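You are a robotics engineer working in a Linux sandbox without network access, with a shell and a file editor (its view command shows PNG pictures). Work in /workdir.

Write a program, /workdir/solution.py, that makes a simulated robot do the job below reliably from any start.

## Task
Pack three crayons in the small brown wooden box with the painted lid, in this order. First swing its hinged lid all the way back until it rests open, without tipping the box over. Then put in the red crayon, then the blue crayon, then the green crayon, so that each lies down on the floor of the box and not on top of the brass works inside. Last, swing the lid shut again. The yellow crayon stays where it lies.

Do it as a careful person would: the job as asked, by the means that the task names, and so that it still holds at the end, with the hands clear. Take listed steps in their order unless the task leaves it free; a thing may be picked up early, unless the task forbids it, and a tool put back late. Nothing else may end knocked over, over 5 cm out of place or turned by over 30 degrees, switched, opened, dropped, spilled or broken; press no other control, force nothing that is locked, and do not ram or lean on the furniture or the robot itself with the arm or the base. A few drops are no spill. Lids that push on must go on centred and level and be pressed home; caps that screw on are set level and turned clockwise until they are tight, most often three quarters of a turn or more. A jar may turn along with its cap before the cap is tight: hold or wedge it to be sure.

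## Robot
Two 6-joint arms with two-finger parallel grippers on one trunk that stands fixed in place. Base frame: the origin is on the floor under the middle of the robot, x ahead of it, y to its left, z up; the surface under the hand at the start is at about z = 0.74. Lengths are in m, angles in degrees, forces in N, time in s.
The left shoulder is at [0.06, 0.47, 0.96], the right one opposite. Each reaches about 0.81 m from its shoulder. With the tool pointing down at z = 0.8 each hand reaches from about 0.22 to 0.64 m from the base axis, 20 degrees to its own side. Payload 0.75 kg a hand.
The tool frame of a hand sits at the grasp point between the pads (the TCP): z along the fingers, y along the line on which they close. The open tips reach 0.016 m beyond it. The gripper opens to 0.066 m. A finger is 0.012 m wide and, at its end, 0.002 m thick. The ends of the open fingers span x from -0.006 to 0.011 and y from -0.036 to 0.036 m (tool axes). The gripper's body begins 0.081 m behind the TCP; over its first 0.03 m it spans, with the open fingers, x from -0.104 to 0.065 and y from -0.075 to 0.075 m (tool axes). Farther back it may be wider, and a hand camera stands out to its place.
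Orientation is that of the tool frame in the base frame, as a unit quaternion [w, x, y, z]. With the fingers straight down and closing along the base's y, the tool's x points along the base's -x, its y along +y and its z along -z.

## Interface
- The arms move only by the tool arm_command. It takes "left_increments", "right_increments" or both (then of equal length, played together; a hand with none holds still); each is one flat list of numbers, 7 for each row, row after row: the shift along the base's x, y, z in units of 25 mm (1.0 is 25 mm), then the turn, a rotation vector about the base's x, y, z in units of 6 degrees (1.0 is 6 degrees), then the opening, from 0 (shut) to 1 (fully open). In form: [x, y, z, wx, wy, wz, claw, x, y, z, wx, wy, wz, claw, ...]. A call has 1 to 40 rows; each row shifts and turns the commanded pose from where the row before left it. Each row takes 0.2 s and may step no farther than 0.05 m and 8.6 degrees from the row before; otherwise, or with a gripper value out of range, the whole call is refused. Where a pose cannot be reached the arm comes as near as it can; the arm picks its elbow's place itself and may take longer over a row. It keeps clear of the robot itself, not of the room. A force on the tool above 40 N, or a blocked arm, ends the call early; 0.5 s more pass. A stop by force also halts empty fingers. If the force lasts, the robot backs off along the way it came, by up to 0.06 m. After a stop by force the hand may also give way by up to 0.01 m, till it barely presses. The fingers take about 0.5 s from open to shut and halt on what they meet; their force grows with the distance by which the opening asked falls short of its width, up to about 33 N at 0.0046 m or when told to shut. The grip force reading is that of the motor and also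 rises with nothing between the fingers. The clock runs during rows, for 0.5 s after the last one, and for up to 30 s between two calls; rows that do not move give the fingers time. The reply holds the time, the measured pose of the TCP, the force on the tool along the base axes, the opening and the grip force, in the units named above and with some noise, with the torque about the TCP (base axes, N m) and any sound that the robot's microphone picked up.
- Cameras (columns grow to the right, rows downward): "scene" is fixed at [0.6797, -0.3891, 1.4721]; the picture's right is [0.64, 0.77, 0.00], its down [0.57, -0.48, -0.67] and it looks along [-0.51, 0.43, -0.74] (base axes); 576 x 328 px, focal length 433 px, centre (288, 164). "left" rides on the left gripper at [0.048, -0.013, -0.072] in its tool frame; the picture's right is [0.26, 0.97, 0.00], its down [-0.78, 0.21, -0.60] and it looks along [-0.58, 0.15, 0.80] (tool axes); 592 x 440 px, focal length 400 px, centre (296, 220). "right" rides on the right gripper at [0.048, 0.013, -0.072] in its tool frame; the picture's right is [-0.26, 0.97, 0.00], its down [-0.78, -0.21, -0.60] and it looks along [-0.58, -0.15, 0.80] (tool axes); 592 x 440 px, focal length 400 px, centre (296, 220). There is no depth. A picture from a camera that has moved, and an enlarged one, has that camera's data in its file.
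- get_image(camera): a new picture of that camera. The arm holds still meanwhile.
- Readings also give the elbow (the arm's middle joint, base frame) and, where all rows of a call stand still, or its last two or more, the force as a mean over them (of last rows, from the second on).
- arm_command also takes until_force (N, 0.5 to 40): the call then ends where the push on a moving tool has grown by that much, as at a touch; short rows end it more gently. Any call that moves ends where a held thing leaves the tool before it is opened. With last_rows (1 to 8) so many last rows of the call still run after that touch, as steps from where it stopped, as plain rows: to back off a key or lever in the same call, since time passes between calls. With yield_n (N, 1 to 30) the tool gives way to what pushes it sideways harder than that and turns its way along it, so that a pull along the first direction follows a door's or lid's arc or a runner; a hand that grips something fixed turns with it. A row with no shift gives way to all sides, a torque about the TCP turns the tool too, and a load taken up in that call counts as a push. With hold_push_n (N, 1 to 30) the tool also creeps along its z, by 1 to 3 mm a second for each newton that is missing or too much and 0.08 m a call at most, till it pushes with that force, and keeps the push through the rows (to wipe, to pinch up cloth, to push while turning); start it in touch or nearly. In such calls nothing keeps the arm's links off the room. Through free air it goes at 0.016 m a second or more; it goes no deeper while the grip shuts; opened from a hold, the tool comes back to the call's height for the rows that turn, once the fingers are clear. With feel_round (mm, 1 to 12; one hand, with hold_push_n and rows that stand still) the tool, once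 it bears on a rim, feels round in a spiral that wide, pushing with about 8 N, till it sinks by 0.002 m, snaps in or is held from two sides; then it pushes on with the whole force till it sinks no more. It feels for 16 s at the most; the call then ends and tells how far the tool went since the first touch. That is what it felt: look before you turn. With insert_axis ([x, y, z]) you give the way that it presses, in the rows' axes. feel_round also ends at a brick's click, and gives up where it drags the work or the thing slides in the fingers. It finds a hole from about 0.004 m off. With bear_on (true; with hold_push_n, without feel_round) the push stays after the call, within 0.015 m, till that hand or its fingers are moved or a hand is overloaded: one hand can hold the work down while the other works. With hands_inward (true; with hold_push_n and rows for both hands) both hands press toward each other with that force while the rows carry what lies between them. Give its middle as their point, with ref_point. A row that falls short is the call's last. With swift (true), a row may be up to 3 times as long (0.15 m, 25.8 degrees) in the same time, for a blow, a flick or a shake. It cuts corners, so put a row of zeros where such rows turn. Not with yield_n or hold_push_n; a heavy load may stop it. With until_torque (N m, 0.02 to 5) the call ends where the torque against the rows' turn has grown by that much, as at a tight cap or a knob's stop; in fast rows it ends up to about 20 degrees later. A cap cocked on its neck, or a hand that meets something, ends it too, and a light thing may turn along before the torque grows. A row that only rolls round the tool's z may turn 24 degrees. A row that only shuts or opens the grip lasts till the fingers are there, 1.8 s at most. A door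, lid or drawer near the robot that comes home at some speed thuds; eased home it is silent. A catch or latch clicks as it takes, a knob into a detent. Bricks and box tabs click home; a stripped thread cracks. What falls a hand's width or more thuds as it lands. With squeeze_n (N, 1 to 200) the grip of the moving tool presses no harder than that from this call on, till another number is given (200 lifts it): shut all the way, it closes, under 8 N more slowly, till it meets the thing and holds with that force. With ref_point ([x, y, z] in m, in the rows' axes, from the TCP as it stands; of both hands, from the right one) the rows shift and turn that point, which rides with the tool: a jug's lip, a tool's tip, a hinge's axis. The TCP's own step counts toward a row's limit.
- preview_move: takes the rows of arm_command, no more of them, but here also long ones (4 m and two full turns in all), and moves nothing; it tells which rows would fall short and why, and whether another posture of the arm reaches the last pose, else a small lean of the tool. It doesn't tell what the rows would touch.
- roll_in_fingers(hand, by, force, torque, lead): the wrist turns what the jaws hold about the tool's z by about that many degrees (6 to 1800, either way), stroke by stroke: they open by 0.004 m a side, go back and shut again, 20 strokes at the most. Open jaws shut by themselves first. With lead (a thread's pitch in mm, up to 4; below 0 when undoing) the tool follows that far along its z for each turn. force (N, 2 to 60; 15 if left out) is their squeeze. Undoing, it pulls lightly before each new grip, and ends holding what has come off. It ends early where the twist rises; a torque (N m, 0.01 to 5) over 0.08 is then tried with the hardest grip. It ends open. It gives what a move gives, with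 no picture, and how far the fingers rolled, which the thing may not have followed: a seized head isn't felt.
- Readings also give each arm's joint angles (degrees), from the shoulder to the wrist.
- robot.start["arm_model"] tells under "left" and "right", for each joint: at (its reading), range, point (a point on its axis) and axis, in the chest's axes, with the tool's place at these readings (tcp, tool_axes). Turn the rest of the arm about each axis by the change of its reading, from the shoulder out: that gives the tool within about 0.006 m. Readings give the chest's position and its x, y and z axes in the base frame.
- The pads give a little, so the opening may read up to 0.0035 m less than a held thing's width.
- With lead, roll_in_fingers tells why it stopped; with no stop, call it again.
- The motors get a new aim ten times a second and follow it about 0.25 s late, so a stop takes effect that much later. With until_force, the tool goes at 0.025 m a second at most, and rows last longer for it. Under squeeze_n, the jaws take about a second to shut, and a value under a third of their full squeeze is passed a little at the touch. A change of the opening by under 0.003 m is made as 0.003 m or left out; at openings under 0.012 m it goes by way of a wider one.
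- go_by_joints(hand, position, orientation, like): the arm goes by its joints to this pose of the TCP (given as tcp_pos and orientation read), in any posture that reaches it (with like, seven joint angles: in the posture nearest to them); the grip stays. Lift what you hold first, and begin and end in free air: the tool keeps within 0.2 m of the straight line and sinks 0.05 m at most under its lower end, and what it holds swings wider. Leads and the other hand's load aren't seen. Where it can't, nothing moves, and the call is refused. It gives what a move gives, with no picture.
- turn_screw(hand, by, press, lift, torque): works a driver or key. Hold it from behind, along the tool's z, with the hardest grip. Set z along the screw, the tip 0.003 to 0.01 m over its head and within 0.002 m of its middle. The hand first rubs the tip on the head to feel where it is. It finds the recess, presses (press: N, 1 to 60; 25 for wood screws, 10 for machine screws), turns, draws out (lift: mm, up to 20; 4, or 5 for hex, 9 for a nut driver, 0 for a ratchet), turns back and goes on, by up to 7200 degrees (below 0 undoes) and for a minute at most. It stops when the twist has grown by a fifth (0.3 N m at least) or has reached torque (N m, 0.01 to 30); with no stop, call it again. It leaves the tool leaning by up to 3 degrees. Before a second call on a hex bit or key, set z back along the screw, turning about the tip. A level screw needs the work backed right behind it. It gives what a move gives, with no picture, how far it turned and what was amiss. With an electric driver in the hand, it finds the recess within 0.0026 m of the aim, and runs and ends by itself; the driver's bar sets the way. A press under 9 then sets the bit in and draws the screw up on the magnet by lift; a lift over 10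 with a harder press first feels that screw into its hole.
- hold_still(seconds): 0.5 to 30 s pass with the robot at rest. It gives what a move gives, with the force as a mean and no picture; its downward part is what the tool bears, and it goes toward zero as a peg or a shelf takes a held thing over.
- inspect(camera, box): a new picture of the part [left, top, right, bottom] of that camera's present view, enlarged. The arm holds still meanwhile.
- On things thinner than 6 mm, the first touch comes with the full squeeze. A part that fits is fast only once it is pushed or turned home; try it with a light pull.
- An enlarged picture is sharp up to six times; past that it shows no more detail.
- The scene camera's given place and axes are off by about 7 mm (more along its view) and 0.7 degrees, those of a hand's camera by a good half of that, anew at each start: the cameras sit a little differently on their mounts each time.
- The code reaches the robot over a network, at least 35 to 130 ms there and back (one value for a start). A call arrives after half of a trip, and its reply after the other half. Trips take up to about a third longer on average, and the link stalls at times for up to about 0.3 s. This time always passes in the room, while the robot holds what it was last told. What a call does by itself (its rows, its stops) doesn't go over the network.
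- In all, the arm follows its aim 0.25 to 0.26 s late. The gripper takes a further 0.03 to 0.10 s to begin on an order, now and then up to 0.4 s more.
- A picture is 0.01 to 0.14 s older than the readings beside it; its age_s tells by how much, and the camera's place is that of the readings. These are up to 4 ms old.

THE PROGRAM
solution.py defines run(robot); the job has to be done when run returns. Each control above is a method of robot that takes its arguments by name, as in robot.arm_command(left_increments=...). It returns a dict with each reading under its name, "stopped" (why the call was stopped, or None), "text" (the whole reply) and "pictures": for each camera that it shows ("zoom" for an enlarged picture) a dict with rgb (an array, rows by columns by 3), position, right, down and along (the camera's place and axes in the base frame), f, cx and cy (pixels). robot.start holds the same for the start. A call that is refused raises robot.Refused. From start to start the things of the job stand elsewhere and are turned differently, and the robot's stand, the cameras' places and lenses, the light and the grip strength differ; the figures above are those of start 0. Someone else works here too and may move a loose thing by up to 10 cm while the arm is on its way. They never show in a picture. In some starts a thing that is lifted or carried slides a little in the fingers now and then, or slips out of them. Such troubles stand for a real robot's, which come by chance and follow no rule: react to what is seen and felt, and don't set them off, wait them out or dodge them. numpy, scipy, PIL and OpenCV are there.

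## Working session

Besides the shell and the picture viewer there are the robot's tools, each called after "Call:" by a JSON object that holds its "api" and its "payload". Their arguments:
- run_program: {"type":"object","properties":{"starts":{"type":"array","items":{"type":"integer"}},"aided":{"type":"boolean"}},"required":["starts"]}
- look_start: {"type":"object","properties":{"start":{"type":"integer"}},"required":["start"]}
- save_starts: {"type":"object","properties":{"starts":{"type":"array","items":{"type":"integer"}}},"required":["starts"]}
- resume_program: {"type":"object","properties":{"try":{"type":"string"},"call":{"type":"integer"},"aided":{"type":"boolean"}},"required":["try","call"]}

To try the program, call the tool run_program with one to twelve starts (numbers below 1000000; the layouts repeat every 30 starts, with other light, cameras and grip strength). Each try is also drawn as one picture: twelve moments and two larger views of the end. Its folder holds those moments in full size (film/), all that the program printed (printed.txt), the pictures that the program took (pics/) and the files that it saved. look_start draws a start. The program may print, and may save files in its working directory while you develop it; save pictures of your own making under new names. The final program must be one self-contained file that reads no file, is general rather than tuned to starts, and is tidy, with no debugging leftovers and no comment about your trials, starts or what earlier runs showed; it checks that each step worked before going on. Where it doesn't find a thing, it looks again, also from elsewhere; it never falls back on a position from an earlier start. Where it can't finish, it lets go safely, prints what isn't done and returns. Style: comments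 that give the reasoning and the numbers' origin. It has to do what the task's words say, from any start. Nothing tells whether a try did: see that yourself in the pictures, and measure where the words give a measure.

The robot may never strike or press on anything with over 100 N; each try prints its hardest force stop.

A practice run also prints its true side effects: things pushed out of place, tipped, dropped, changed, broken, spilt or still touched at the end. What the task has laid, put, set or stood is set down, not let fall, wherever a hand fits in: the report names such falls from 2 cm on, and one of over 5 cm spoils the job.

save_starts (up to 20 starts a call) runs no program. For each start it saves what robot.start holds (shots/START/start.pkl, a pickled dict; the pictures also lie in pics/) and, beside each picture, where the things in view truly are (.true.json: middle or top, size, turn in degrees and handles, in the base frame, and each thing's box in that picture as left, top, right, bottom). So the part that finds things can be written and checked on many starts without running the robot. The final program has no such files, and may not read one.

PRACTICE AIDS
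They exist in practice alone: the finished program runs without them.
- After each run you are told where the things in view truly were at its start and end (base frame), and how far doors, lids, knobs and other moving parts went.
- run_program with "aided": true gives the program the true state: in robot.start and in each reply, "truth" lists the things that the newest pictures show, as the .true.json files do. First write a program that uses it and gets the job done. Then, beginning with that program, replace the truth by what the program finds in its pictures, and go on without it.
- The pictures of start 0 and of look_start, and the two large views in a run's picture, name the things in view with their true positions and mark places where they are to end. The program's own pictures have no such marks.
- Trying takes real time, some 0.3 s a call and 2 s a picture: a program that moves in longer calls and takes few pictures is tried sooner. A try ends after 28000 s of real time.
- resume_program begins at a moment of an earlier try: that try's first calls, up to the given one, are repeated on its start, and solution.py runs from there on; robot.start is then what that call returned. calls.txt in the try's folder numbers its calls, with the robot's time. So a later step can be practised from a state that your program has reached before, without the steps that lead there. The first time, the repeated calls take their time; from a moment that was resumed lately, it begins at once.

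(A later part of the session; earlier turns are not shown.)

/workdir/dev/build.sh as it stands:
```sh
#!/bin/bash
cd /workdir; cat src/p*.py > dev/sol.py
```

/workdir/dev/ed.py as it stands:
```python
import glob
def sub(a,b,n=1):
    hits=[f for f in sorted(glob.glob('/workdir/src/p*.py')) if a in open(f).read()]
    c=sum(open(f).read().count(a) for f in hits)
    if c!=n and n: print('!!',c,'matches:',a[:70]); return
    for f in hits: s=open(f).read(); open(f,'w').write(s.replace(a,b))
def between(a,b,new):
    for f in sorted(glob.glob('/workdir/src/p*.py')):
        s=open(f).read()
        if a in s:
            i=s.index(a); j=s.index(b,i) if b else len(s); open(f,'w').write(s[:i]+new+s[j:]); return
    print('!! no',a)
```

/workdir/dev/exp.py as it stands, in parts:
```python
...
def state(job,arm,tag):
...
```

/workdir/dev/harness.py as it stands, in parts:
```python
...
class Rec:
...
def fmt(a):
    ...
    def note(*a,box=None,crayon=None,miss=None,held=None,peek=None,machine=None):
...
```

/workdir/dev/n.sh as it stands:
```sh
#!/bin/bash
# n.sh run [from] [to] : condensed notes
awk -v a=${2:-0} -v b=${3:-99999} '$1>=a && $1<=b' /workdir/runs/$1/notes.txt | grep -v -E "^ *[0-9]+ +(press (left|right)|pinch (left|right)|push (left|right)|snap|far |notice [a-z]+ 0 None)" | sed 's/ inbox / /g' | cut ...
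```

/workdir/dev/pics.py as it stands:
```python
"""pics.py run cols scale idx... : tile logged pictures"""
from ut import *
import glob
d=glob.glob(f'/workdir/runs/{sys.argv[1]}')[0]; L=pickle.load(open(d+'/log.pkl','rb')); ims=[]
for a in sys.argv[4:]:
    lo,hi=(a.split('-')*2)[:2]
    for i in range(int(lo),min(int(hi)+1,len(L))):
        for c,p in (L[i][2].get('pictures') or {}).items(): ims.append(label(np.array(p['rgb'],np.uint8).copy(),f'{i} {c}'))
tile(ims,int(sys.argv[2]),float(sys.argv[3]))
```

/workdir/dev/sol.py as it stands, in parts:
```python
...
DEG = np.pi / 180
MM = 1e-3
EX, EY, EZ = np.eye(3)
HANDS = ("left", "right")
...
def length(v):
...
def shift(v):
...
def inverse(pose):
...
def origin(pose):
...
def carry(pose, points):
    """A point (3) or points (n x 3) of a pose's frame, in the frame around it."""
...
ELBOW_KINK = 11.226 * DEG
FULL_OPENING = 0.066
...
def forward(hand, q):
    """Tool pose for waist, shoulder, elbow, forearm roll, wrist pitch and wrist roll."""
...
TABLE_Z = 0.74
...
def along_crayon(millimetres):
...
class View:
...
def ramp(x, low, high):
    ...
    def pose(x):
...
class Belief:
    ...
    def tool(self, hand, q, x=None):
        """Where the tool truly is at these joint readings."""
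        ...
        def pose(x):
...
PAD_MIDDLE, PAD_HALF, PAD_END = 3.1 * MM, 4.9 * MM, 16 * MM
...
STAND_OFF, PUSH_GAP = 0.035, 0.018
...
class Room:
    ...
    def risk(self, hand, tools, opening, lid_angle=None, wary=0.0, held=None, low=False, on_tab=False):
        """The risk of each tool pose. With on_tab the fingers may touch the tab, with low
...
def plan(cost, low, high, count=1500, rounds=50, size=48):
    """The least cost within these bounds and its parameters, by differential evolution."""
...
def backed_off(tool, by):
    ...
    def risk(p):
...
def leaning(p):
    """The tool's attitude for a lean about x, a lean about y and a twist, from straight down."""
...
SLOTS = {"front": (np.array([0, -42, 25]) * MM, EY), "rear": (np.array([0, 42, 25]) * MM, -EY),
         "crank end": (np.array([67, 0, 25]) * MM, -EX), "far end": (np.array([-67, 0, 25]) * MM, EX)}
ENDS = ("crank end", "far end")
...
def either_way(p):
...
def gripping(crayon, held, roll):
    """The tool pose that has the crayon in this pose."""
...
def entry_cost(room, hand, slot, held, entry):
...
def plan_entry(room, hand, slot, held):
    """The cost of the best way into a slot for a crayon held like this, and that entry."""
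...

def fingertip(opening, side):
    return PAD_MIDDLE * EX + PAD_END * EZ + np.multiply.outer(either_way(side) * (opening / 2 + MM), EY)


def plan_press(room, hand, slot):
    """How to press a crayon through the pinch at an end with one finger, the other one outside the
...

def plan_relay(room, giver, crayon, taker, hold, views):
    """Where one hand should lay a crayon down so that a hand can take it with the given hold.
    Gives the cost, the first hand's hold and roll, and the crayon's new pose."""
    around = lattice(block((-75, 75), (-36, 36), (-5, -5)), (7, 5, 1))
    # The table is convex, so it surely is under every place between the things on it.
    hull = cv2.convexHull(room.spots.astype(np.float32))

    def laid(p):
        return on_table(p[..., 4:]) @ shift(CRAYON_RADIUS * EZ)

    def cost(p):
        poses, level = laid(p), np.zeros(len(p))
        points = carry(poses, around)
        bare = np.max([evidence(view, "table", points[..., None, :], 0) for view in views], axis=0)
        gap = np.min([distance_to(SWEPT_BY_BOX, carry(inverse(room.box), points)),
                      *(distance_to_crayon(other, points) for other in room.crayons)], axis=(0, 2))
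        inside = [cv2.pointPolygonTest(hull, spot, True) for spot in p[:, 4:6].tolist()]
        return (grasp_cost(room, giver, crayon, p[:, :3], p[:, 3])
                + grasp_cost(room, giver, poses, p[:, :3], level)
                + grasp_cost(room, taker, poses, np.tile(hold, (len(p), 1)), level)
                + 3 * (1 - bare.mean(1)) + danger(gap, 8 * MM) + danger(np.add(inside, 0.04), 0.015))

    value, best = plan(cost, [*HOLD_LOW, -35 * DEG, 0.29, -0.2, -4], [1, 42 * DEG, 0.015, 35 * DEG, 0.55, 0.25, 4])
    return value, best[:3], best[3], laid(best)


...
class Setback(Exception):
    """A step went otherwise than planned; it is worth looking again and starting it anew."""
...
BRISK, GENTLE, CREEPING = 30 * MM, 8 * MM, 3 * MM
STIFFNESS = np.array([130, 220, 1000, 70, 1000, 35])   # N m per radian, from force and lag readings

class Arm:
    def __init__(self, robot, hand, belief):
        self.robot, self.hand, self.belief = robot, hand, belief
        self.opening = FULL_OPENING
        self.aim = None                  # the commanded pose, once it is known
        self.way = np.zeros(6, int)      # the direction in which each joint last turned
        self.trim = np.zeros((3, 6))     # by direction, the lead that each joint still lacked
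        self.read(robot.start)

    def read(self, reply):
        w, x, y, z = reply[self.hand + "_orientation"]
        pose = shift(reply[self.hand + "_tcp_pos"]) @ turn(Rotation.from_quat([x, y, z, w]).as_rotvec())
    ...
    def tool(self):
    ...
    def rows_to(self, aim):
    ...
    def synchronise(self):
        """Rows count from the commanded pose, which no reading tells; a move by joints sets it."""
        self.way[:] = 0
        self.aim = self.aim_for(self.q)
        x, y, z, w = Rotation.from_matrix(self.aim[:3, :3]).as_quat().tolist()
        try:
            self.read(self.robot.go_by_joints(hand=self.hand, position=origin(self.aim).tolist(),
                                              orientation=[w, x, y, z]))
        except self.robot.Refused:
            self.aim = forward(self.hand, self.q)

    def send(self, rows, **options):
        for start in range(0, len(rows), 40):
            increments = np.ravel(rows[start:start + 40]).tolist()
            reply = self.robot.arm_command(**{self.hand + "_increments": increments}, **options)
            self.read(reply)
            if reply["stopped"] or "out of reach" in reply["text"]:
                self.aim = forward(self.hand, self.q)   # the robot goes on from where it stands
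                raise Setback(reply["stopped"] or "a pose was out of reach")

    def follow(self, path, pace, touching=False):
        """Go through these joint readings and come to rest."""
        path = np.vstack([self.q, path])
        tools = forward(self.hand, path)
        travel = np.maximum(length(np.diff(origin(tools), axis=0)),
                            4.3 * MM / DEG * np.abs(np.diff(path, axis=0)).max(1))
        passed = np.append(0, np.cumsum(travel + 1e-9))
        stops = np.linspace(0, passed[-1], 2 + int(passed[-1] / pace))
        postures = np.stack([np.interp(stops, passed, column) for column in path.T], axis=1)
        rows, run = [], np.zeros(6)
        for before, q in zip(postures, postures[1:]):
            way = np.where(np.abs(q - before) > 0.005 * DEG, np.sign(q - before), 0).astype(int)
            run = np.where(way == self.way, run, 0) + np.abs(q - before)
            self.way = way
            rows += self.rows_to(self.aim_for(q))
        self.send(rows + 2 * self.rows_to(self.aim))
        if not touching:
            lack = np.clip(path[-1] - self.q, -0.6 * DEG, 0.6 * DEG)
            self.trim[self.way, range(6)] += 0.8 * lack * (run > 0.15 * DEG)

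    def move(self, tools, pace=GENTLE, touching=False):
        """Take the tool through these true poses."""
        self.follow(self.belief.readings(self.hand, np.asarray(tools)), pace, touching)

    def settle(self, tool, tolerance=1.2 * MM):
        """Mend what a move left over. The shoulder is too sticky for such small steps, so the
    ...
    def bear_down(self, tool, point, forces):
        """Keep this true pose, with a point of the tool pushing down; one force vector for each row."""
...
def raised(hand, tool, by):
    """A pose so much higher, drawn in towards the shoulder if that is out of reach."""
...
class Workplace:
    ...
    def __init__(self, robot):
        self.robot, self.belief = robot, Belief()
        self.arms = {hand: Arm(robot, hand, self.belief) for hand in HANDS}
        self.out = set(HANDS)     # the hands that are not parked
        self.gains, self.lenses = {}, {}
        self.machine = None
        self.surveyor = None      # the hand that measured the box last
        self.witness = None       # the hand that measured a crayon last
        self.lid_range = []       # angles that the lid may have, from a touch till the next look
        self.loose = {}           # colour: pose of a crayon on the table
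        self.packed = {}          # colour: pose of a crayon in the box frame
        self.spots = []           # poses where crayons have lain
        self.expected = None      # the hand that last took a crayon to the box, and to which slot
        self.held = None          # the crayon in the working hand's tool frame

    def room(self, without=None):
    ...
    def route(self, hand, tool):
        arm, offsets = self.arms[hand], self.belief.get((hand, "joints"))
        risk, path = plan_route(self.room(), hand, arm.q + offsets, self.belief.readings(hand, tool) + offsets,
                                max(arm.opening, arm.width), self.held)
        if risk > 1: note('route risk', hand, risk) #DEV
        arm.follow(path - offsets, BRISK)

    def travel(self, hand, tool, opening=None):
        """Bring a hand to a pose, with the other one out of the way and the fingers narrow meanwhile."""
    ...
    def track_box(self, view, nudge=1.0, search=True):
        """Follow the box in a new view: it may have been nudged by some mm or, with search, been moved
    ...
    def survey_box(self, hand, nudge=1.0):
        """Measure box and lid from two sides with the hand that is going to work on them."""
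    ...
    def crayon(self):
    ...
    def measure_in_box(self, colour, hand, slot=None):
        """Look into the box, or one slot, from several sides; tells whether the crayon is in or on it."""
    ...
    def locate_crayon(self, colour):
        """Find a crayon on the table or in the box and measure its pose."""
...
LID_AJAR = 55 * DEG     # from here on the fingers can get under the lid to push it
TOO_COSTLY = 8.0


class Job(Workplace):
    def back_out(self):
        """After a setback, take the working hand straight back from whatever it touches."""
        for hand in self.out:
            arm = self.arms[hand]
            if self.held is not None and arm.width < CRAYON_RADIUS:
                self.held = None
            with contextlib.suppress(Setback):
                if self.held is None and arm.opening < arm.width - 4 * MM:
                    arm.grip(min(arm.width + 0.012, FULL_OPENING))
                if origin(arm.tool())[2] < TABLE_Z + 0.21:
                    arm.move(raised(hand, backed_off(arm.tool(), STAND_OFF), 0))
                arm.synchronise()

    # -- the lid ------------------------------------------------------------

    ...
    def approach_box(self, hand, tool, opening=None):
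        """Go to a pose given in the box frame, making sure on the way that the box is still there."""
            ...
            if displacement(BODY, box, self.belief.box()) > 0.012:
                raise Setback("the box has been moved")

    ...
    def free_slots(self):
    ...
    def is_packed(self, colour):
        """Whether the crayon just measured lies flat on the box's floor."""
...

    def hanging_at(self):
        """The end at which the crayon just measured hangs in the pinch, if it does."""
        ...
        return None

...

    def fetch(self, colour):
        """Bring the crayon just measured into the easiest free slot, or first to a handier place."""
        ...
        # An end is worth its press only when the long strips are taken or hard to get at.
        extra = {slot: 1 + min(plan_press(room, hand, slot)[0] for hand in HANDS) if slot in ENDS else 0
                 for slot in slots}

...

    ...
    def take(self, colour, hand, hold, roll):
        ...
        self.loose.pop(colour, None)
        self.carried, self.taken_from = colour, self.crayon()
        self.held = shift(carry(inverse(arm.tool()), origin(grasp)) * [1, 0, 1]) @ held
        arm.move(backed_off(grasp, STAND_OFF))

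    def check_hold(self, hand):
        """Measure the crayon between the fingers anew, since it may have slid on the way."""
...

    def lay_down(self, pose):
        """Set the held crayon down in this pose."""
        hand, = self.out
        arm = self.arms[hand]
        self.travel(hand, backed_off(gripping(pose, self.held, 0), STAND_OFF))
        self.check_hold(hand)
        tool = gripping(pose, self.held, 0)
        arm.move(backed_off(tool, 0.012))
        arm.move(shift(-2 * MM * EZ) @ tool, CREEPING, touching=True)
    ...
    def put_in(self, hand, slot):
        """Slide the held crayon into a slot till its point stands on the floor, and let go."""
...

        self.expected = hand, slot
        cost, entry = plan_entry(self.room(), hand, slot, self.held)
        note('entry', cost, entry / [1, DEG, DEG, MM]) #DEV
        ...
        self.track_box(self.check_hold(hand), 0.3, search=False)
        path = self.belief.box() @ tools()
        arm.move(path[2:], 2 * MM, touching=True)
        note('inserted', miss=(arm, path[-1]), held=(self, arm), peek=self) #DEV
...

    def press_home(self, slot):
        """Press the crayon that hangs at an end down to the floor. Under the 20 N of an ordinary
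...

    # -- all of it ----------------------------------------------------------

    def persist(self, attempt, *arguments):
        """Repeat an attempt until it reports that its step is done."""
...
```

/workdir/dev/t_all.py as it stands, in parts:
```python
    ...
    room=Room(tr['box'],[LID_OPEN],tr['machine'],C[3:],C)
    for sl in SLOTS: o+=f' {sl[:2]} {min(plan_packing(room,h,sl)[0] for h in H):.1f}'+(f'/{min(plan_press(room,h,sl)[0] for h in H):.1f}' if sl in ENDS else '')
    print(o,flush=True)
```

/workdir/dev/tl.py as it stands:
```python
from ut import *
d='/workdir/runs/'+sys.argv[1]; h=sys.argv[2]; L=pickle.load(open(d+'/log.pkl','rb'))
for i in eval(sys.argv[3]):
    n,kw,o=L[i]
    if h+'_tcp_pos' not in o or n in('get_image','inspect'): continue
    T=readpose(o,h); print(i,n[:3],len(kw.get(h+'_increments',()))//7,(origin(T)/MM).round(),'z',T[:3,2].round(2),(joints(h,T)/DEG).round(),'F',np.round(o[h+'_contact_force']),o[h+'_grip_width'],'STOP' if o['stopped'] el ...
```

```bash
cd /workdir/runs; for r in 02[347]_*; do echo "$r $(grep -B40 -m1 ' press 20' $r/notes.txt | grep 'in box' | tail -1 | cut -c12-150 | sed 's/inbox//g') n=$(grep -c ' press 2[048] ' $r/notes.txt)"; done; cat ../dev/redo.py | head -40; cat ../dev/exp.py | head -30
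```

```text
023_start1 green [0.901 0.864]  [66.8 -3.2 39.3 -89.5 17.8] err [2.2 -1.8 -2.7] yaw 1 dip 18/22 true  [67 -3 42] z [20 64] n=12
023_start2 green [0.864 0.844]  [66.7 -3.5 41.1 -89.2 20.8] err [3.4 -0.9 -0.9] yaw 1 dip 21/22 true  [67 -2 42] z [20 64] n=8
023_start4 green [0.914 0.847]  [-67.1 -2.5 37.8 -90.7 19.2] err [1.9 1.3 -4.2] yaw -0 dip 19/22 true  [-67 -4 42] z [20 64] n=25
023_start5 green [0.914 0.728]  [-65.9 -3.2 42.9 -90.6 20.9] err [-3 1.9 0.9] yaw -1 dip 21/22 true  [-67 -3 42] z [20 64] n=9
024_start3 green 1  [-66.3 -3.4 42.1 -90.8 21.3] err [0.2 -1.4 0.1] yaw -0 dip 21/22 true  [-68 -3 42] z [20 63] n=9
024_start4 green 1  [-65.9 -3.2 43.5 -91.1 24.6] err [2 -0.4 1.5] yaw -1 dip 25/22 true  [-66 -2 42] z [20 64] n=9
024_start6 green 1  [-66 -4.7 43.4 -90.4 23.2] err [7.4 -0.3 1.4] yaw -0 dip 23/22 true  [-66 -4 42] z [20 64] n=9
024_start7 green 1  [66.7 -1.7 41.9 -89.6 22.9] err [-6.5 0.9 -0.1] yaw 0 dip 23/22 true  [67 -1 42] z [20 64] n=9
024_start8 green 1  [-66.3 -3.4 41.5 -90.1 20] err [0.8 -3.9 -0.5] yaw -1 dip 20/22 true  [-67 -3 42] z [20 64] n=10
024_start9 green 1  [66.1 1.2 43.5 -89.2 23] err [5.2 1.4 0.5] yaw 1 dip 23/23 true  [66 1 43] z [20 66] n=10
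027_start10 green 1  [-66.3 -1.8 42.9 -90.5 21.9] err [7.8 -1.9 0.9] yaw 0 dip 22/22 true  [-67 -1 42] z [20 64] n=10
027_start12 green 1  [66.5 -3.8 43 -90.2 19.5] err [1.5 -3.4 1] yaw -1 dip 19/22 true  [67 -3 42] z [20 64] n=10
027_start14 green 1  [-66.6 -2 43 -90.7 24.2] err [0.7 0 1] yaw -1 dip 24/22 true  [-67 -2 42] z [20 64] n=12
027_start17  n=0
027_start23 green 1  [-64.7 0.8 44.1 -89.6 20.2] err [5.8 -1.9 0.1] yaw 32 dip 20/61 true  [-64 1 44] z [20 67] n=56
027_start3 green 1  [-66.4 -3.3 43.1 -90.7 22.6] err [-1.6 -0.5 1.1] yaw -0 dip 23/22 true  [-67 -4 42] z [20 64] n=9
"""replays logged calls in chunks with zoom pictures and truth"""
from ut import *
import harness
def redo(robot,run,calls,chunk=40,box=None,names=('music box','music box lid')):
    L=pickle.load(open(f'/workdir/runs/{run}/log.pkl','rb')); ims=[]
    box=box or [e[1]['box'] for e in L if e[0]=='inspect'][0]
    def shot(t):
        o=robot.inspect(camera='scene',box=box); ims.append(label(np.ascontiguousarray(cv2.resize(np.asarray(o['pictures']['zoom']['rgb'],np.uint8),(400,400))),t))
        print(t,*[f"{x['centre']} {x.get('yaw')} {x.get('tilt')}" if 'now' not in x else x['now'] for x in o['truth'] if x['name'] in names])
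    shot('start')
    for i in calls:
        n,k,_=L[i]
        if n!='arm_command': continue
        key=[x for x in k if 'incr' in x][0]; rows=np.reshape(k[key],(-1,7))
        for a in range(0,len(rows),chunk):
            robot.arm_command(**{**k,key:rows[a:a+chunk].ravel().tolist()}); shot(f'{i}:{a}')
    tile(ims,4,.8)
import harness, sol
from sol import *
SKIP=True
def state(job,arm,tag):
    R=job.robot; R.get_image(camera=arm.hand); T1=R.truth; 
    if sum(t['name']=='music box' for t in T1)==0: R.get_image(camera='scene')
    B,tilt=harness.tbox(R.truth); b=[t for t in R.truth if t['name']=='music box'][0]
    o=f"box {b['centre']} {b['yaw']} {tilt} |"
    for t in R.truth:
        if t['name']=='wax crayon' and length(origin(B)-t['centre'])<.15:
            if not(SKIP and abs(carry(inverse(B),t["centre"])[1])>.035): o+=f" {harness.fmt((carry(inverse(B),t['centre'])/MM).round(1))} yaw {(t['yaw']+90-b['yaw']+180)%360-180:.0f} tilt {t['tilt']} z {harness.fmt((np.array(t['foot_top_z'])-.74)/MM)} |"
    if job.held is not None: o+=' believed tip '+harness.fmt((carry(inverse(job.belief.box())@arm.tool()@job.held,CRAYON_HALF*EX)/MM).round(1))
    sol.print(tag,*o.split('|'))
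def at(job,x,y,z,head,slope,roll=0):
    return job.belief.box()@gripping(shift(np.array([x,y,z])*MM)@turn(EZ,head*DEG)@turn(EY,slope*DEG)@shift(-CRAYON_HALF*EX),job.held,roll*DEG)
def probe1(job):
    h='left'; arm=job.arms[h]; H=180
    job.approach_box(h,inverse(job.belief.box())@at(job,-20,-3,90,H,35))
    job.track_box(job.check_hold(h),.3)
    arm.move(at(job,-20,-3,50,H,35)); arm.settle(at(job,-20,-3,50,H,35)); job.track_box(job.check_hold(h),.3)
    state(job,arm,'hover')
    arm.move(at(job,-20,-3,23,H,35),CREEPING,True); state(job,arm,'teeth')
    arm.move(at(job,-20,-3,50,H,42)); arm.move(at(job,-30,-38,50,H,42)); arm.settle(at(job,-30,-40,45,H,42)); job.track_box(job.check_hold(h),.5); arm.settle(at(job,-30,-40,45,H,42))
    state(job,arm,'hover front')
    arm.move(at(job,-30,-40.5,23,H,42),CREEPING,True); state(job,arm,'front')
    job.let_go(arm,RELEASE_OPENING); arm.move(backed_off(arm.tool(),.04)); state(job,arm,'dropped')
def go_in(job,h,x,y,H,slope,roll):
    arm=job.arms[h]; r=roll*np.sign(np.cos(H*DEG))
    job.approach_box(h,inverse(job.belief.box())@at(job,x,y-8,95,H,slope,r))
    job.track_box(job.check_hold(h),.3)
```

```bash
cd /workdir/dev; cat > e1.py <<'E'
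from ed import *
between('def fingertip(opening, side):','def plan_relay','''# Ways of a fingertip: in from a slot's middle, and up from the table. It presses
# in front of the barrel's axis, or the crayon would see-saw over the barrel's end.
PRESS_WAY = np.array([(-0.5, 95), (-0.5, 60), (-0.5, 46), (-0.5, 32)]) * MM
PRESS_SPAN = np.array([-12, 10]) * MM


def plan_finger(room, hand, slot, way=PRESS_WAY, span=PRESS_SPAN):
    """How to take one fingertip along a way, somewhere in a span of the slot's length, with the other
    finger outside the wall. Gives the cost, the opening, that fingertip (tool frame), and the tool
    (box frame) for points of the way."""
    middle, inward = SLOTS[slot]
    across = np.abs(inward)

    def tip(p):
        side = either_way(leaning(p)[..., :3, 1] @ inward)
        return PAD_MIDDLE * EX + PAD_END * EZ + np.multiply.outer(side * (p[..., 4] / 2 + MM), EY)

    def tools(p, points):
        spots = middle * across + p[..., 3:4] * across[[1, 0, 2]] + np.asarray(points) @ [inward, EZ]
        return shift(spots) @ leaning(p) @ shift(-tip(p))

    def cost(p):
        return (room.risk(hand, room.box @ tools(p[:, None], way), p[0, 4], low=True).max(1) + 4 * p[:, 4]
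                + 0.4 * length(p[:, :2]) ** 2 + ((p[:, 3] - span[1]) / 0.025) ** 2)

    options = []
    for twist, opening in itertools.product(np.array([0, 180]) - 90 * across[0], (0.028, FULL_OPENING)):
        centre = np.array([0, 0, twist * DEG, span.mean(), opening])
        half = [*(25 + 20 * across[:2]) * DEG, 40 * DEG, np.ptp(span) / 2, 0]
        options.append(plan(cost, centre - half, centre + half, 200, 20, 20))
    value, best = min(options, key=first)
    note('   press', hand, slot, value, best / [DEG, DEG, DEG, MM, MM]) #DEV
    return value, best[4], tip(best), lambda points: tools(best, points)


''')
sub("plan_press(room, hand, slot)[0]","plan_finger(room, hand, slot)[0]")

# arm
sub('''        self.aim = None                  # the commanded pose, once it is known
''','''        self.aim, self.aim_known = None, False   # the commanded pose
''')
sub('''        self.read(robot.start)

''','''        self.read(robot.start)
        self.aim = forward(hand, self.q)

''')
sub('''        self.aim, self.aim_known = None, False   # the commanded pose
''','')
sub('''        self.aim = forward(hand, self.q)

''','''        self.aim, self.aim_known = forward(hand, self.q), False   # the commanded pose

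''')
sub('''                                              orientation=[w, x, y, z]))
''','''                                              orientation=[w, x, y, z]))
            self.aim_known = True
''')
sub('''                self.aim = forward(self.hand, self.q)   # the robot goes on from where it stands
''','''                self.aim, self.aim_known = forward(self.hand, self.q), False   # it is now about where the arm stands
''')
between('''    def follow(self, path''','''        passed = np.append''','''    def follow(self, path, pace, touching=False, retries=2):
        """Go through these joint readings and come to rest."""
        path = np.vstack([self.q, path])
        turns = np.abs(np.diff(path, axis=0))
        turns[:, 2] *= 1 + 2.5 * ramp(path[1:, 2], STRETCHED, STRETCHED - 6 * DEG)
        travel = np.maximum(length(np.diff(origin(forward(self.hand, path)), axis=0)), 4.3 * MM / DEG * turns.max(1))
''')
sub('''        self.send(rows + 2 * self.rows_to(self.aim))
''','''        try:
            self.send(rows + 2 * self.rows_to(self.aim))
        except Setback as why:
            if self.q[2] > STRETCHED or "force" not in str(why) or not retries:
                raise
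            note('retry', self.q / DEG) #DEV
            self.synchronise()
            reached = length(postures[:-1] - self.q).argmin()
            return self.follow(postures[reached + 1:], 0.6 * pace, touching, retries - 1)
''')
sub('''STIFFNESS = np''','''# With the elbow straighter than this, friction reads as over 30 N on the tool. It then
# turns slowly, and a stop by force does not yet mean that the arm has met something.
STRETCHED = ELBOW_KINK + 34 * DEG
STIFFNESS = np''')
sub('''        if risk > 1: note('route risk', hand, risk) #DEV
''','''        if risk > 1: note('route risk', hand, risk) #DEV
        if not arm.aim_known:
            arm.synchronise()
''')
sub('''                    arm.move(raised(hand, backed_off(arm.tool(), STAND_OFF), 0))
                arm.synchronise()
''','''                    arm.move(raised(hand, backed_off(arm.tool(), STAND_OFF), 0))
''')

# job
sub('''                raise Setback("the box has been moved")''','''                self.surveyor = None
                raise Setback("the box has been moved")''')
between('    def hanging_at(self):','    def fetch(self','''    def slot_beside(self):
        """The free slot along which the crayon just measured lies, if any, and how far it is off the wall."""
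        ends = carry(inverse(self.belief.box()) @ self.crayon(), along_crayon([-30, 30]))
        for slot in self.free_slots():
            middle, inward = SLOTS[slot]
            offsets = (ends - middle) @ inward
            if slot != "rear" and -4 * MM < offsets.min() and offsets.max() < 0.028 and 0.02 < ends[:, 2].mean() < 0.056:
                return slot, offsets.mean()
        return None, None

    def pack(self, colour):
        """Look where a crayon is, and tell whether it is packed; if not, bring it a step nearer."""
        if self.held is not None:
            # After a setback with the crayon still in hand: one more try, then a fresh grasp.
            if self.expected and self.entries < 2:
                self.put_in(*self.expected)
            else:
                self.lay_down(self.taken_from)
        if self.expected is None or not self.measure_in_box(colour, *self.expected):
            self.locate_crayon(colour)
        self.expected = None
        if self.is_packed(colour):
            return True
        slot, offset = self.slot_beside()
        if slot in ENDS and offset < self.flush:
            self.press_home(slot)
        elif slot:
            self.sweep_to_wall(slot, offset)
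        else:
            self.fetch(colour)
        return False

''')
sub('''        self.held = shift(carry(inverse(arm.tool()), origin(grasp)) * [1, 0, 1]) @ held
''','''        self.held = self.first_held = shift(carry(inverse(arm.tool()), origin(grasp)) * [1, 0, 1]) @ held
''')
sub("self.carried, self.taken_from = colour, self.crayon()","self.carried, self.taken_from, self.entries = colour, self.crayon(), 0")
between('    def lay_down(self, pose):','''        arm.move(backed_off(tool, 0.012))''','''    def lay_down(self, pose):
        """Set the held crayon down in this pose. If it has swivelled, the table swivels it back."""
        hand, = self.out
        arm, tool, self.expected = self.arms[hand], gripping(pose, self.first_held, 0), None
        self.travel(hand, backed_off(tool, STAND_OFF))
''')
between('''        self.expected = hand, slot
        cost, entry''','''        path = self.belief.box() @ tools()
''','''        def look():
            self.track_box(self.check_hold(hand), 0.3, search=False)
            if entry_cost(self.room(), hand, slot, self.held, entry[None])[0] > 2 * cost + 2:
                raise Setback(f"the {self.carried} crayon has slid in the fingers")

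        self.expected, self.flush = (hand, slot), FLUSH
        self.entries += 1
        cost, entry = plan_entry(self.room(), hand, slot, self.held)
        note('entry', cost, entry / [1, DEG, DEG, MM]) #DEV
        if cost > TOO_COSTLY / self.entries:
            raise Setback(f"the {self.carried} crayon cannot go in as it is held")
        self.approach_box(hand, tools()[0])
        look()
        arm.move(self.belief.box() @ tools()[:2])
        look()
        arm.settle(self.belief.box() @ tools()[1])
''')
between('    def press_home(self, slot):','''    # -- all of it''','''    def bring_finger(self, slot, way, span):
        """Bring a fingertip to the second point of a way; gives the arm, that tip, and the tool for points."""
        cost, opening, tip, tools, hand = min(
            ((*plan_finger(self.room(), hand, slot, way, span), hand) for hand in HANDS),
            key=lambda option: option[0] + 0.5 * (option[-1] != self.surveyor))
        if cost > TOO_COSTLY:
            raise Setback("no finger can get at the crayon in the box")
        arm, self.expected = self.arms[hand], (hand, slot)
        if hand != self.surveyor:
            self.survey_box(hand, 0.3)
        self.approach_box(hand, tools(way[0]), opening)
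        box = self.belief.box()
        arm.move(box @ tools(way[1] + [0, 2 * MM]))
        arm.settle(box @ tools(way[1]))
        return arm, tip, lambda points: box @ tools(points)

    def sweep_to_wall(self, slot, offset):
        """Nudge a crayon that lies askew or has rolled onto an edge flat against the slot's wall.
        The fingertip passes 4 mm over the comb and goes 3 mm too far, by which the box gives way."""
        start = offset + 13 * MM
        way = np.array([(start, 0.095), (start, 0.06), (start, 0.038), (3 * MM, 0.038), (9 * MM, 0.042)])
        middle = -8 * MM if slot in ENDS else carry(inverse(self.belief.box()), origin(self.crayon()))[0]
        arm, tip, tools = self.bring_finger(slot, way, middle + np.array([-8, 6]) * MM)
        arm.move(tools(way[2]), CREEPING, touching=True)
        note('sweep', carry(inverse(self.belief.box()) @ arm.tool(), tip) / MM) #DEV
        arm.move(tools(way[3]), MM, touching=True)
        note('swept', carry(inverse(self.belief.box()) @ arm.tool(), tip) / MM) #DEV
        self.flush = 3 * FLUSH
        arm.move(tools(way[[4, 0]]), CREEPING)

    def press_home(self, slot):
        """Press the crayon that hangs at an end down to the floor. Under the 20 N of an ordinary
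        push fit it eases through the pinch by a millimetre or two in each 8 s."""
        arm, tip, tools = self.bring_finger(slot, PRESS_WAY, PRESS_SPAN)

        def height():
            return carry(arm.tool(), tip)[2] - TABLE_Z

        def press(forces):
            # The crayon rolls over under a finger on its inner half, so the push leans towards the wall.
            lean = -EZ - 0.12 * self.belief.box()[:3, :3] @ SLOTS[slot][1]
            arm.bear_down(tools([PRESS_WAY[0, 0], height()]), tip, np.outer(forces, lean))

        arm.move(tools(PRESS_WAY[2]), 2 * MM, touching=True)
        force = 20
        press(np.linspace(0, force, 15))
        for _ in range(40):
            before = height()
            press([force] * 30)
            note('press', force, carry(inverse(self.belief.box()) @ arm.tool(), tip) / MM) #DEV
            if before - height() < 0.3 * MM:
                if before < 0.036 or force > 22:
                    break
                force += 4
        self.flush = -np.inf   # if it still hangs, it has to be set straight first
        arm.move(tools(PRESS_WAY[0]))

''')
sub('''TOO_COSTLY = 8.0
''','''TOO_COSTLY = 8.0
FLUSH = 1.7 * MM        # a crayon that seems farther than this from the wall has rolled onto an edge
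''')
sub('''class Job(Workplace):
''','''class Job(Workplace):
    def __init__(self, robot):
        super().__init__(robot)
        self.carried = None       # the colour of the crayon taken last,
        self.taken_from = None    # where it lay,
        self.first_held = None    # how it sat in the fingers then,
        self.entries = 0          # and how often it has been brought to the box since
        self.flush = FLUSH        # how near to the wall a crayon must seem to be pressed home

''')
E
python e1.py; ./build.sh; sed -i 's/plan_press/plan_finger/' t_all.py; python t_all.py '[23]'; grep -n snap ../runs/027_start23/notes.txt | sed -n 8,16p;  grep -n snap ../runs/027_start17/notes.txt | sed -n 8,18p
cat > ../solution.py <<'E'
import sys; sys.path.insert(0,'/workdir/dev')
import harness
def body(job):
    job.flush=-1; job.entries=0
    for a in job.arms.values(): a.aim_known=True
    print(job.persist(job.pack,'green'))
def run(robot): harness.run(robot,('027_start23',185),body)
E
```

```text
23 pinch 2.2 push 0.2 push 0.1 fr 0.4 re 0.4 cr 42.9/19.6 fa 1.6/0.5
80:103 snap pack
93:117 snap put_in
102:130 snap pack
108:135 snap pack
123:149 snap put_in
133:163 snap pack
149:185 snap pack
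164:207 snap pack
179:226 snap pack
83: 93 snap pack
100:109 snap put_in
107:117 snap pack
129:142 snap put_in
138:156 snap pack
143:161 snap pack
158:179 snap pack
173:193 snap put_in
181:201 snap pack
201:228 snap put_in
209:235 snap pack
```

Call:
{"api": "resume_program", "payload": {"try": "027_start23", "call": 185, "aided": true}}

```text
start 23: the program ran to its end; ended at 1051 s after 189 calls; force stops 3, the hardest at 40 N; side effects: wax crayon n3 is still touched; picture: runs/028_start23/film.png
truly, at the start (base frame, m): music box lid middle [0.552, 0.008, 0.816], turned to -0.0 degrees (shut 0.0, open 100.0); wax crayon middle [0.316, -0.111, 0.745], turned -56.0 degrees; music box middle [0.551, 0.009, 0.775], turned 38.0 degrees; wax crayon middle [0.42, 0.154, 0.745], turned -48.0 degrees; wax crayon middle [0.298, 0.124, 0.745], turned 50.0 degrees; sewing run button middle [0.555, -0.26, 0.93], slid to -0.0 (shut 0.0, open 0.003); sewing needle bar middle [0.604, -0.255, 0.875], slid to 0.0004 (shut 0.0, open 0.022); presser foot middle [0.621, -0.214, 0.858], slid to 0.0003 (shut 0.0, open 0.016); wax crayon middle [0.38, 0.27, 0.745], turned 90.0 degrees; music box crank middle [0.616, 0.082, 0.769], turned to -0.0 degrees (shut 0.0, open 360.0); sewing machine middle [0.602, -0.365, 0.876], turned -90.0 degrees; wool ball middle [0.533, 0.274, 0.764], turned 91.0 degrees
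truly, at the end (base frame, m): music box lid middle [0.491, 0.055, 0.867], turned to 99.5 degrees (shut 0.0, open 100.0); wax crayon middle [0.506, 0.029, 0.765], turned 120.0 degrees; music box middle [0.527, -0.006, 0.775], turned 30.0 degrees; wax crayon middle [0.542, -0.045, 0.765], turned 120.0 degrees; wax crayon middle [0.303, -0.38, 1.068], turned -98.0 degrees; stitch dial middle [0.535, -0.515, 0.9], turned to 0.0 degrees (shut 0.0, open 180.0); sewing hand wheel middle [0.61, -0.584, 0.945], turned to 0.0 degrees (shut 0.0, open 360.0); wax crayon middle [0.38, 0.27, 0.745], turned 90.0 degrees; sewing machine middle [0.602, -0.365, 0.876], turned -90.0 degrees; sewing machine switch middle [0.506, -0.515, 0.77], turned to -10.0 degrees (shut -10.0, open 10.0); cotton patch middle [0.42, 0.55, 0.74], its own corners [[0.32, 0.65, 0.74], [0.32, 0.45, 0.74], [0.52, 0.45, 0.74], [0.52, 0.65, 0.74]], 100% lying open; wool ball middle [0.532, 0.368, 0.767], turned 90.0 degrees; cotton reel middle [0.44, -0.65, 0.762], turned 90.0 degrees; wool ball middle [0.533, 0.274, 0.764], turned 91.0 degrees; cotton reel middle [0.49, -0.65, 0.762], turned 90.0 degrees; wool winder crank middle [0.628, 0.405, 0.795], turned to 0.0 degrees (shut 0.0, open 360.0)
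truly, parts that move: music box lid turns from 0 (shut) to 100 (open) degrees: -0 at the start, -0 to 100 on the way, 99.5 at the end; sewing run button slides from 0 (shut) to 3 (open) mm: -0 at the start, -0 to -0 on the way, -0 at the end; sewing needle bar slides from 0 (shut) to 22 (open) mm: 0.4 at the start, 0.4 to 0.4 on the way, 0.4 at the end; presser foot slides from 0 (shut) to 16 (open) mm: 0.3 at the start, 0.3 to 0.3 on the way, 0.3 at the end; music box crank turns from 0 (shut) to 360 (open) degrees: -0 at the start, -0.2 to 0.4 on the way, 0.4 at the end; wool winder crank turns from 0 (shut) to 360 (open) degrees: 0 at the start, 0 to 0 on the way, 0 at the end; winder cone turns from 0 (shut) to 360 (open) degrees: 0 at the start, 0 to 0 on the way, 0 at the end; music box barrel turns from 0 (shut) to 360 (open) degrees: -0.1 at the start, -0.1 to 0.1 on the way, 0.1 at the end
Setback: stopped in row 4 (right hand): the force on the tool passed its limit at 40 N (the readings are from after the
Setback: stopped in row 4 (right hand): the force on the tool passed its limit at 40 N (the readings are from after the
Setback: stopped in row 3 (right hand): the force on the tool passed its limit at 40 N (the readings are from after the
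Setback: no hand can bring the green crayon into the box
False
calls 375 cpu 69
```

```bash
cd /workdir; dev/n.sh $(ls runs | tail -1) | grep -v track
```

```text
190 in box green 1 [-65.4 -3 42.3 -89.9 18.7] err [6.3 -1.5 1.3] yaw 44 dip 19/72 true [-66 -3 41] z [20 62]
198 sweep [-47.6 -3.19 42.1]
199 swept [-61.4 -4.61 39.5]
204 in box green 1 [-65.2 -3 43 -89.8 18.8] err [5.7 -1.6 1] yaw 41 dip 19/69 true [-65 -3 42] z [21 64]
215 press 20 [-65.6 6.43 49]
216 press 20 [-64.9 6.53 49]
217 ## Setback: stopped in row 4 (right hand): the force on the tool passed its limit at 40 N (the readings are from after the stop); the commanded pose is now the measured on
224 in box green 1 [-65.3 -2.9 41.4 -90 17.4] err [6.1 -1.7 0.4] yaw 39 dip 17/69 true [-65 -2 41] z [20 63]
234 press 20 [-66.7 7.03 49.7]
235 press 20 [-66.5 7.05 49.5]
236 press 24 [-66.3 7 49.3]
242 in box green 1 [-65.4 -3 40.9 -90.1 16.9] err [6.7 -1.8 -0.1] yaw 42 dip 17/71 true [-65 -2 41] z [20 62]
251 sweep [-54.3 -3.68 35.1]
252 swept [-62 -5 41.5]
257 in box green 1 [-65 -3 43.5 -89.6 19.1] err [6 -0.1 0.5] yaw 43 dip 19/70 true [-65 -2 43] z [21 65]
269 press 20 [-65.2 8.02 48.9]
270 press 20 [-64.9 7.87 49]
271 press 24 [-64.9 7.76 48.7]
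272 press 24 [-64.8 7.66 48.6]
278 in box green 1 [-65.1 -3 42.1 -89.7 16.1] err [6.2 -1.8 1.1] yaw 37 dip 16/67 true [-65 -2 41] z [20 63]
287 sweep [-55 -3.43 35.2]
288 swept [-61.4 -4.36 43.4]
293 in box green 1 [-65.1 -3.1 43.4 -89.1 16.8] err [6.4 -1.7 0.4] yaw 40 dip 17/68 true [-64 -2 43] z [21 65]
305 press 20 [-67.4 7.35 50]
306 press 20 [-67.3 7.48 49.7]
307 ## Setback: stopped in row 4 (right hand): the force on the tool passed its limit at 40 N (the readings are from after the stop); the commanded pose is now the measured on
314 in box green 1 [-65.3 -3 43.5 -90.4 18] err [4.9 -0.4 2.5] yaw 42 dip 18/71 true [-65 -2 41] z [20 62]
323 press 20 [-65.1 6.04 49.1]
324 press 20 [-64.9 6.05 49]
325 press 24 [-64.6 6.08 48.7]
326 press 24 [-64.6 5.92 48.4]
334 in box green 1 [-65.4 -3.2 41.9 -89.6 15.4] err [5.5 -1.6 0.9] yaw 39 dip 15/69 true [-65 -3 41] z [20 62]
341 sweep [-53.5 -4.61 36.5]
342 swept [-61.6 -4.83 38.1]
347 in box green 1 [-65.1 -3.2 43.6 -89.9 18.4] err [6.2 -0.7 0.6] yaw 42 dip 18/69 true [-66 -2 43] z [21 65]
358 press 20 [-68.1 6.14 48.8]
359 press 20 [-68 6.22 48.4]
360 press 20 [-67.8 6.32 48.3]
361 press 24 [-67.5 6.11 47.9]
362 press 24 [-67.4 6.23 47.5]
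363 press 24 [-67.1 6.77 47.4]
365 ## Setback: stopped in row 3 (right hand): the force on the tool passed its limit at 40 N (the readings are from after the stop); the commanded pose is now the measured on
372 in box green 0.289 [53 -7.8 78.8 -159 -32] err [39.6 61.7 53.8] yaw 22 dip -32/0 true [-7 -41 25] z [20 31]
372 direct green 330 left far end [-0.873 23.7 -35] 25
374 relay 13.8 left right [-0.313 11.9 -13.4] 34.2 [0.309 0.071 0.745 1.78 -0]
374 ## Setback: no hand can bring the green crayon into the box
```

```bash
cd /workdir/dev; grep "press right" ../runs/028_start23/notes.txt | head -3;  grep "press right" ../runs/028_start23/notes.txt | tail -3 | head -1; python tl.py 028_start23 right 'range(362,369)'; python pics.py 028_start23 3 0.7 366-373
```

```text
190    press right far end 0.418 [6.32 -11.3 -87.5 -3.91 66]
204    press right far end 0.409 [14.2 -5.87 -89.2 7.27 28]
224    press right far end 0.403 [14.6 -6.05 -89.1 7.62 28]
347    press right far end 0.329 [15.4 -5.07 -89.5 6.2 28]
362 arm 30 [463. -51. 805.] z [-0.13  0.28 -0.95] [40. 54. 55. 19. 68. 90.] F [ 1. -1. 28.] 0.027  
363 arm 30 [463. -50. 805.] z [-0.12  0.28 -0.95] [40. 54. 55. 18. 67. 90.] F [-3. -4. 30.] 0.027  
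364 arm 9 [458. -56. 830.] z [-0.15  0.25 -0.96] [40. 52. 54. 18. 73. 92.] F [  9.  10. -18.] 0.0278  
365 arm 9 [459. -50. 841.] z [-0.12  0.29 -0.95] [41. 50. 55. 19. 70. 96.] F [-19. -16.  -0.] 0.0278 STOP 
366 arm 7 [466. -58. 886.] z [-0.11  0.3  -0.95] [40. 46. 53. 18. 75. 96.] F [ 4.  5. -7.] 0.0278  
367 go_ 0 [466. -58. 886.] z [-0.11  0.3  -0.95] [40. 46. 53. 18. 75. 96.] F [13. 11.  1.] 0.0278  
368 arm 12 [497. -30. 967.] z [ 0.22  0.65 -0.73] [ 38.  32.  72.  33.  43. 130.] F [20. 15. -1.] 0.0278  
```

View /workdir/tmp/a.png

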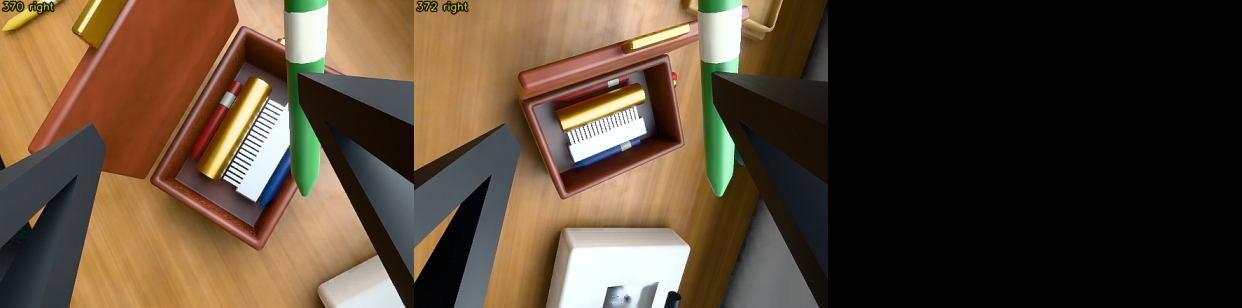

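```bash
cd /workdir/runs; for r in 023_start[14] 024_start[679] 027_start1[024]; do echo "$r $(grep ' press 2[048] ' $r/notes.txt | awk '{printf "%s%s ", ($3==20?"":$3":"), $NF}' | tr -d ']') | $(grep -m1 ' press 2[048] ' $r/notes.txt | cut -c13-)"; done
cat > ../solution.py <<'E'
import sys; sys.path.insert(0,'/workdir/dev')
import harness
from exp import *
def body(job):
    job.flush=-1; job.entries=0
    for a in job.arms.values(): a.aim_known=True
    slot='far end'
    job.measure_in_box('green','right',slot)
    way=PRESS_WAY+[3.5*MM,0]
    arm,tip,tools=job.bring_finger(slot,np.vstack([way,[(-3*MM,.046),(-1*MM,.032)]]),PRESS_SPAN)
    def at(): return harness.fmt(carry(inverse(job.belief.box())@arm.tool(),tip)/MM)
    def height(): return carry(arm.tool(), tip)[2] - TABLE_Z
    state(job,arm,'above '+at())
    arm.move(tools(way[2]),2*MM,True); state(job,arm,'touch '+at())
    arm.bear_down(tools([3*MM,height()]),tip,np.outer([2,4,6,6,6],-EZ)); state(job,arm,'6N '+at())
    for x in (0,-3,-6,-9):
        arm.bear_down(tools([x*MM,height()]),tip,np.outer([6]*5,-EZ)); state(job,arm,f'drag {x} '+at())
    lean = -EZ - 0.12 * job.belief.box()[:3, :3] @ SLOTS[slot][1]
    for k in range(4):
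        arm.bear_down(tools([-2*MM,height()]),tip,np.outer(np.minimum(20,np.linspace(6 if k==0 else 20,40,30)),lean)); state(job,arm,f'press '+at())
    arm.move(tools(PRESS_WAY[0])); state(job,arm,'end')
def run(robot): harness.run(robot,('027_start23',163),body)
E
```

```text
023_start1 46.7 46.3 45.8 45.8 24:45.3 24:44.1 24:42.1 24:39.6 24:37.1 24:31.4 24:31 24:31  |  [64.2 5.74 46.7]
023_start4 47.8 46 27.4 27.4 46.4 27.2 26.5 26.5 27.4 27.7 27.2 27.2 47 29.1 28.8 28.6 28.3 45.9 43.9 41.8 40.2 38.5 36.6 31.1 30.8  |  [-61.5 6.56 47.8]
024_start6 47.5 45.5 44 42.4 40.9 38.9 36.4 31.9 31.7  |  [-67.1 7.76 47.5]
024_start7 46.9 44.9 43 41.4 39.8 37.6 34.5 30.7 30.5  |  [67.5 8.72 46.9]
024_start9 46.5 45.4 43.7 41.9 40.6 38.7 36.8 33.3 30.8 30.6  |  [66.2 8.2 46.5]
027_start10 47.6 45.6 43.6 41.7 40 38 35.9 31.4 31 31.1  |  [-66.4 7.13 47.6]
027_start12 48.5 47.7 46.1 44.1 42.2 40.1 37.8 35.3 30.3 30.2  |  [67.6 5.59 48.5]
027_start14 46.9 46.3 45.8 44.6 43.5 42.3 41.1 39.7 38.1 36.2 31.2 31  |  [-65.5 6.3 46.9]
```

Call:
{"api": "resume_program", "payload": {"try": "027_start23", "call": 163, "aided": true}}

```text
start 23: the program ran to its end; ended at 513 s after 36 calls; force stops 0; side effects: none; picture: runs/029_start23/film.png
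truly, at the start (base frame, m): music box lid middle [0.552, 0.008, 0.816], turned to -0.0 degrees (shut 0.0, open 100.0); wax crayon middle [0.316, -0.111, 0.745], turned -56.0 degrees; music box middle [0.551, 0.009, 0.775], turned 38.0 degrees; wax crayon middle [0.42, 0.154, 0.745], turned -48.0 degrees; wax crayon middle [0.298, 0.124, 0.745], turned 50.0 degrees; sewing run button middle [0.555, -0.26, 0.93], slid to -0.0 (shut 0.0, open 0.003); sewing needle bar middle [0.604, -0.255, 0.875], slid to 0.0004 (shut 0.0, open 0.022); presser foot middle [0.621, -0.214, 0.858], slid to 0.0003 (shut 0.0, open 0.016); wax crayon middle [0.38, 0.27, 0.745], turned 90.0 degrees; music box crank middle [0.616, 0.082, 0.769], turned to -0.0 degrees (shut 0.0, open 360.0); sewing machine middle [0.602, -0.365, 0.876], turned -90.0 degrees; wool ball middle [0.533, 0.274, 0.764], turned 91.0 degrees
truly, at the end (base frame, m): music box lid middle [0.488, 0.066, 0.866], turned to 100.0 degrees (shut 0.0, open 100.0); wax crayon middle [0.505, 0.04, 0.765], turned 126.0 degrees; music box middle [0.53, 0.009, 0.775], turned 36.0 degrees; wax crayon middle [0.55, -0.028, 0.765], turned 126.0 degrees; wax crayon middle [0.479, -0.031, 0.783], turned -177.0 degrees; music box barrel middle [0.519, 0.024, 0.778], turned to -3.9 degrees (shut 0.0, open 360.0); music box crank middle [0.594, 0.084, 0.769], turned to -15.8 degrees (shut 0.0, open 360.0); wool ball middle [0.78, -0.001, 0.767], turned 90.0 degrees; wool ball middle [0.533, 0.274, 0.764], turned 91.0 degrees; wax crayon middle [0.38, 0.27, 0.745], turned 90.0 degrees; sewing machine middle [0.602, -0.365, 0.876], turned -90.0 degrees; cotton patch middle [0.42, 0.55, 0.74], its own corners [[0.32, 0.65, 0.74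], [0.32, 0.45, 0.74], [0.52, 0.45, 0.74], [0.52, 0.65, 0.74]], 100% lying open; wool ball middle [0.532, 0.368, 0.767], turned 90.0 degrees; wool winder middle [0.68, 0.295, 0.765], turned -90.0 degrees; wool winder crank middle [0.628, 0.405, 0.795], turned to 0.0 degrees (shut 0.0, open 360.0)
truly, parts that move: music box lid turns from 0 (shut) to 100 (open) degrees: -0 at the start, -0 to 100 on the way, 100 at the end; sewing run button slides from 0 (shut) to 3 (open) mm: -0 at the start, -0 to -0 on the way, -0 at the end; sewing needle bar slides from 0 (shut) to 22 (open) mm: 0.4 at the start, 0.4 to 0.4 on the way, 0.4 at the end; presser foot slides from 0 (shut) to 16 (open) mm: 0.3 at the start, 0.3 to 0.3 on the way, 0.3 at the end; music box crank turns from 0 (shut) to 360 (open) degrees: -0 at the start, -17.3 to -0 on the way, -15.8 at the end; wool winder crank turns from 0 (shut) to 360 (open) degrees: 0 at the start, 0 to 0 on the way, 0 at the end; winder cone turns from 0 (shut) to 360 (open) degrees: 0 at the start, 0 to 0 on the way, 0 at the end; music box barrel turns from 0 (shut) to 360 (open) degrees: -0 at the start, -4.3 to -0 on the way, -3.9 at the end
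above [-64.1 5.58 60.9] box [0.543, 0.014, 0.775] 37.0 0   [-64.4 0.9 44] yaw -121 tilt 61 z [20 67]  
touch [-61.4 4.74 50.1] box [0.543, 0.014, 0.775] 37.0 0   [-64.4 0.9 44] yaw -119 tilt 59 z [20 67]  
6N [-61.1 4.43 48.4] box [0.543, 0.014, 0.775] 37.0 0   [-64.4 0.9 43] yaw -114 tilt 55 z [20 66]  
drag 0 [-61.2 3.94 47.5] box [0.543, 0.014, 0.775] 37.0 0   [-64.4 0.9 43] yaw -113 tilt 54 z [20 66]  
drag -3 [-63.5 3.38 47.5] box [0.541, 0.013, 0.775] 38.0 0   [-65 1.3 43] yaw -115 tilt 55 z [20 65]  
drag -6 [-67 2.79 47.1] box [0.539, 0.011, 0.775] 38.0 0   [-65 1.3 42] yaw -115 tilt 56 z [20 65]  
drag -9 [-69.8 2.52 47.2] box [0.536, 0.01, 0.775] 38.0 0   [-64.8 -0.1 42] yaw -117 tilt 58 z [20 65]  
press [-76.1 0.661 19.8] box [0.528, 0.005, 0.775] 36.0 0   [-64.8 -2.4 43] yaw -122 tilt 63 z [20 65]  
press [-70.5 1.21 20] box [0.529, 0.007, 0.775] 36.0 0   [-64 -3 43] yaw -121 tilt 62 z [20 65]  
press [-70 1.35 20] box [0.53, 0.008, 0.775] 36.0 0   [-64.8 -2.4 43] yaw -121 tilt 62 z [20 65]  
press [-69.7 1.6 19.6] box [0.53, 0.008, 0.775] 36.0 0   [-64 -3 43] yaw -121 tilt 62 z [20 65]  
end box [0.53, 0.009, 0.775] 36.0 0   [-64.8 -2.4 43] yaw -123 tilt 64 z [20 66]  
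calls 200 cpu 8
```

```bash
cd /workdir/runs; cat > ../solution.py <<'E'
import sys; sys.path.insert(0,'/workdir/dev')
import harness
from exp import *
def body(job):
    job.flush=-1; job.entries=0
    for a in job.arms.values(): a.aim_known=True
    slot='far end'
    job.measure_in_box('green','right',slot)
    way=np.array([(15,95),(15,60),(15,36),(10,36),(7,39),(4,43),(1,47),(-1,52),(10,58)])*MM
    arm,tip,tools=job.bring_finger(slot,way,np.array([-12,-2])*MM)
    def at(): return harness.fmt(carry(inverse(job.belief.box())@arm.tool(),tip)/MM)
    for w in way[2:]:
        arm.move(tools(w),2*MM if w[0]>.012 else .7*MM,True); state(job,arm,at())
def run(robot): harness.run(robot,('027_start23',163),body)
E
```

```text
(no output)
```

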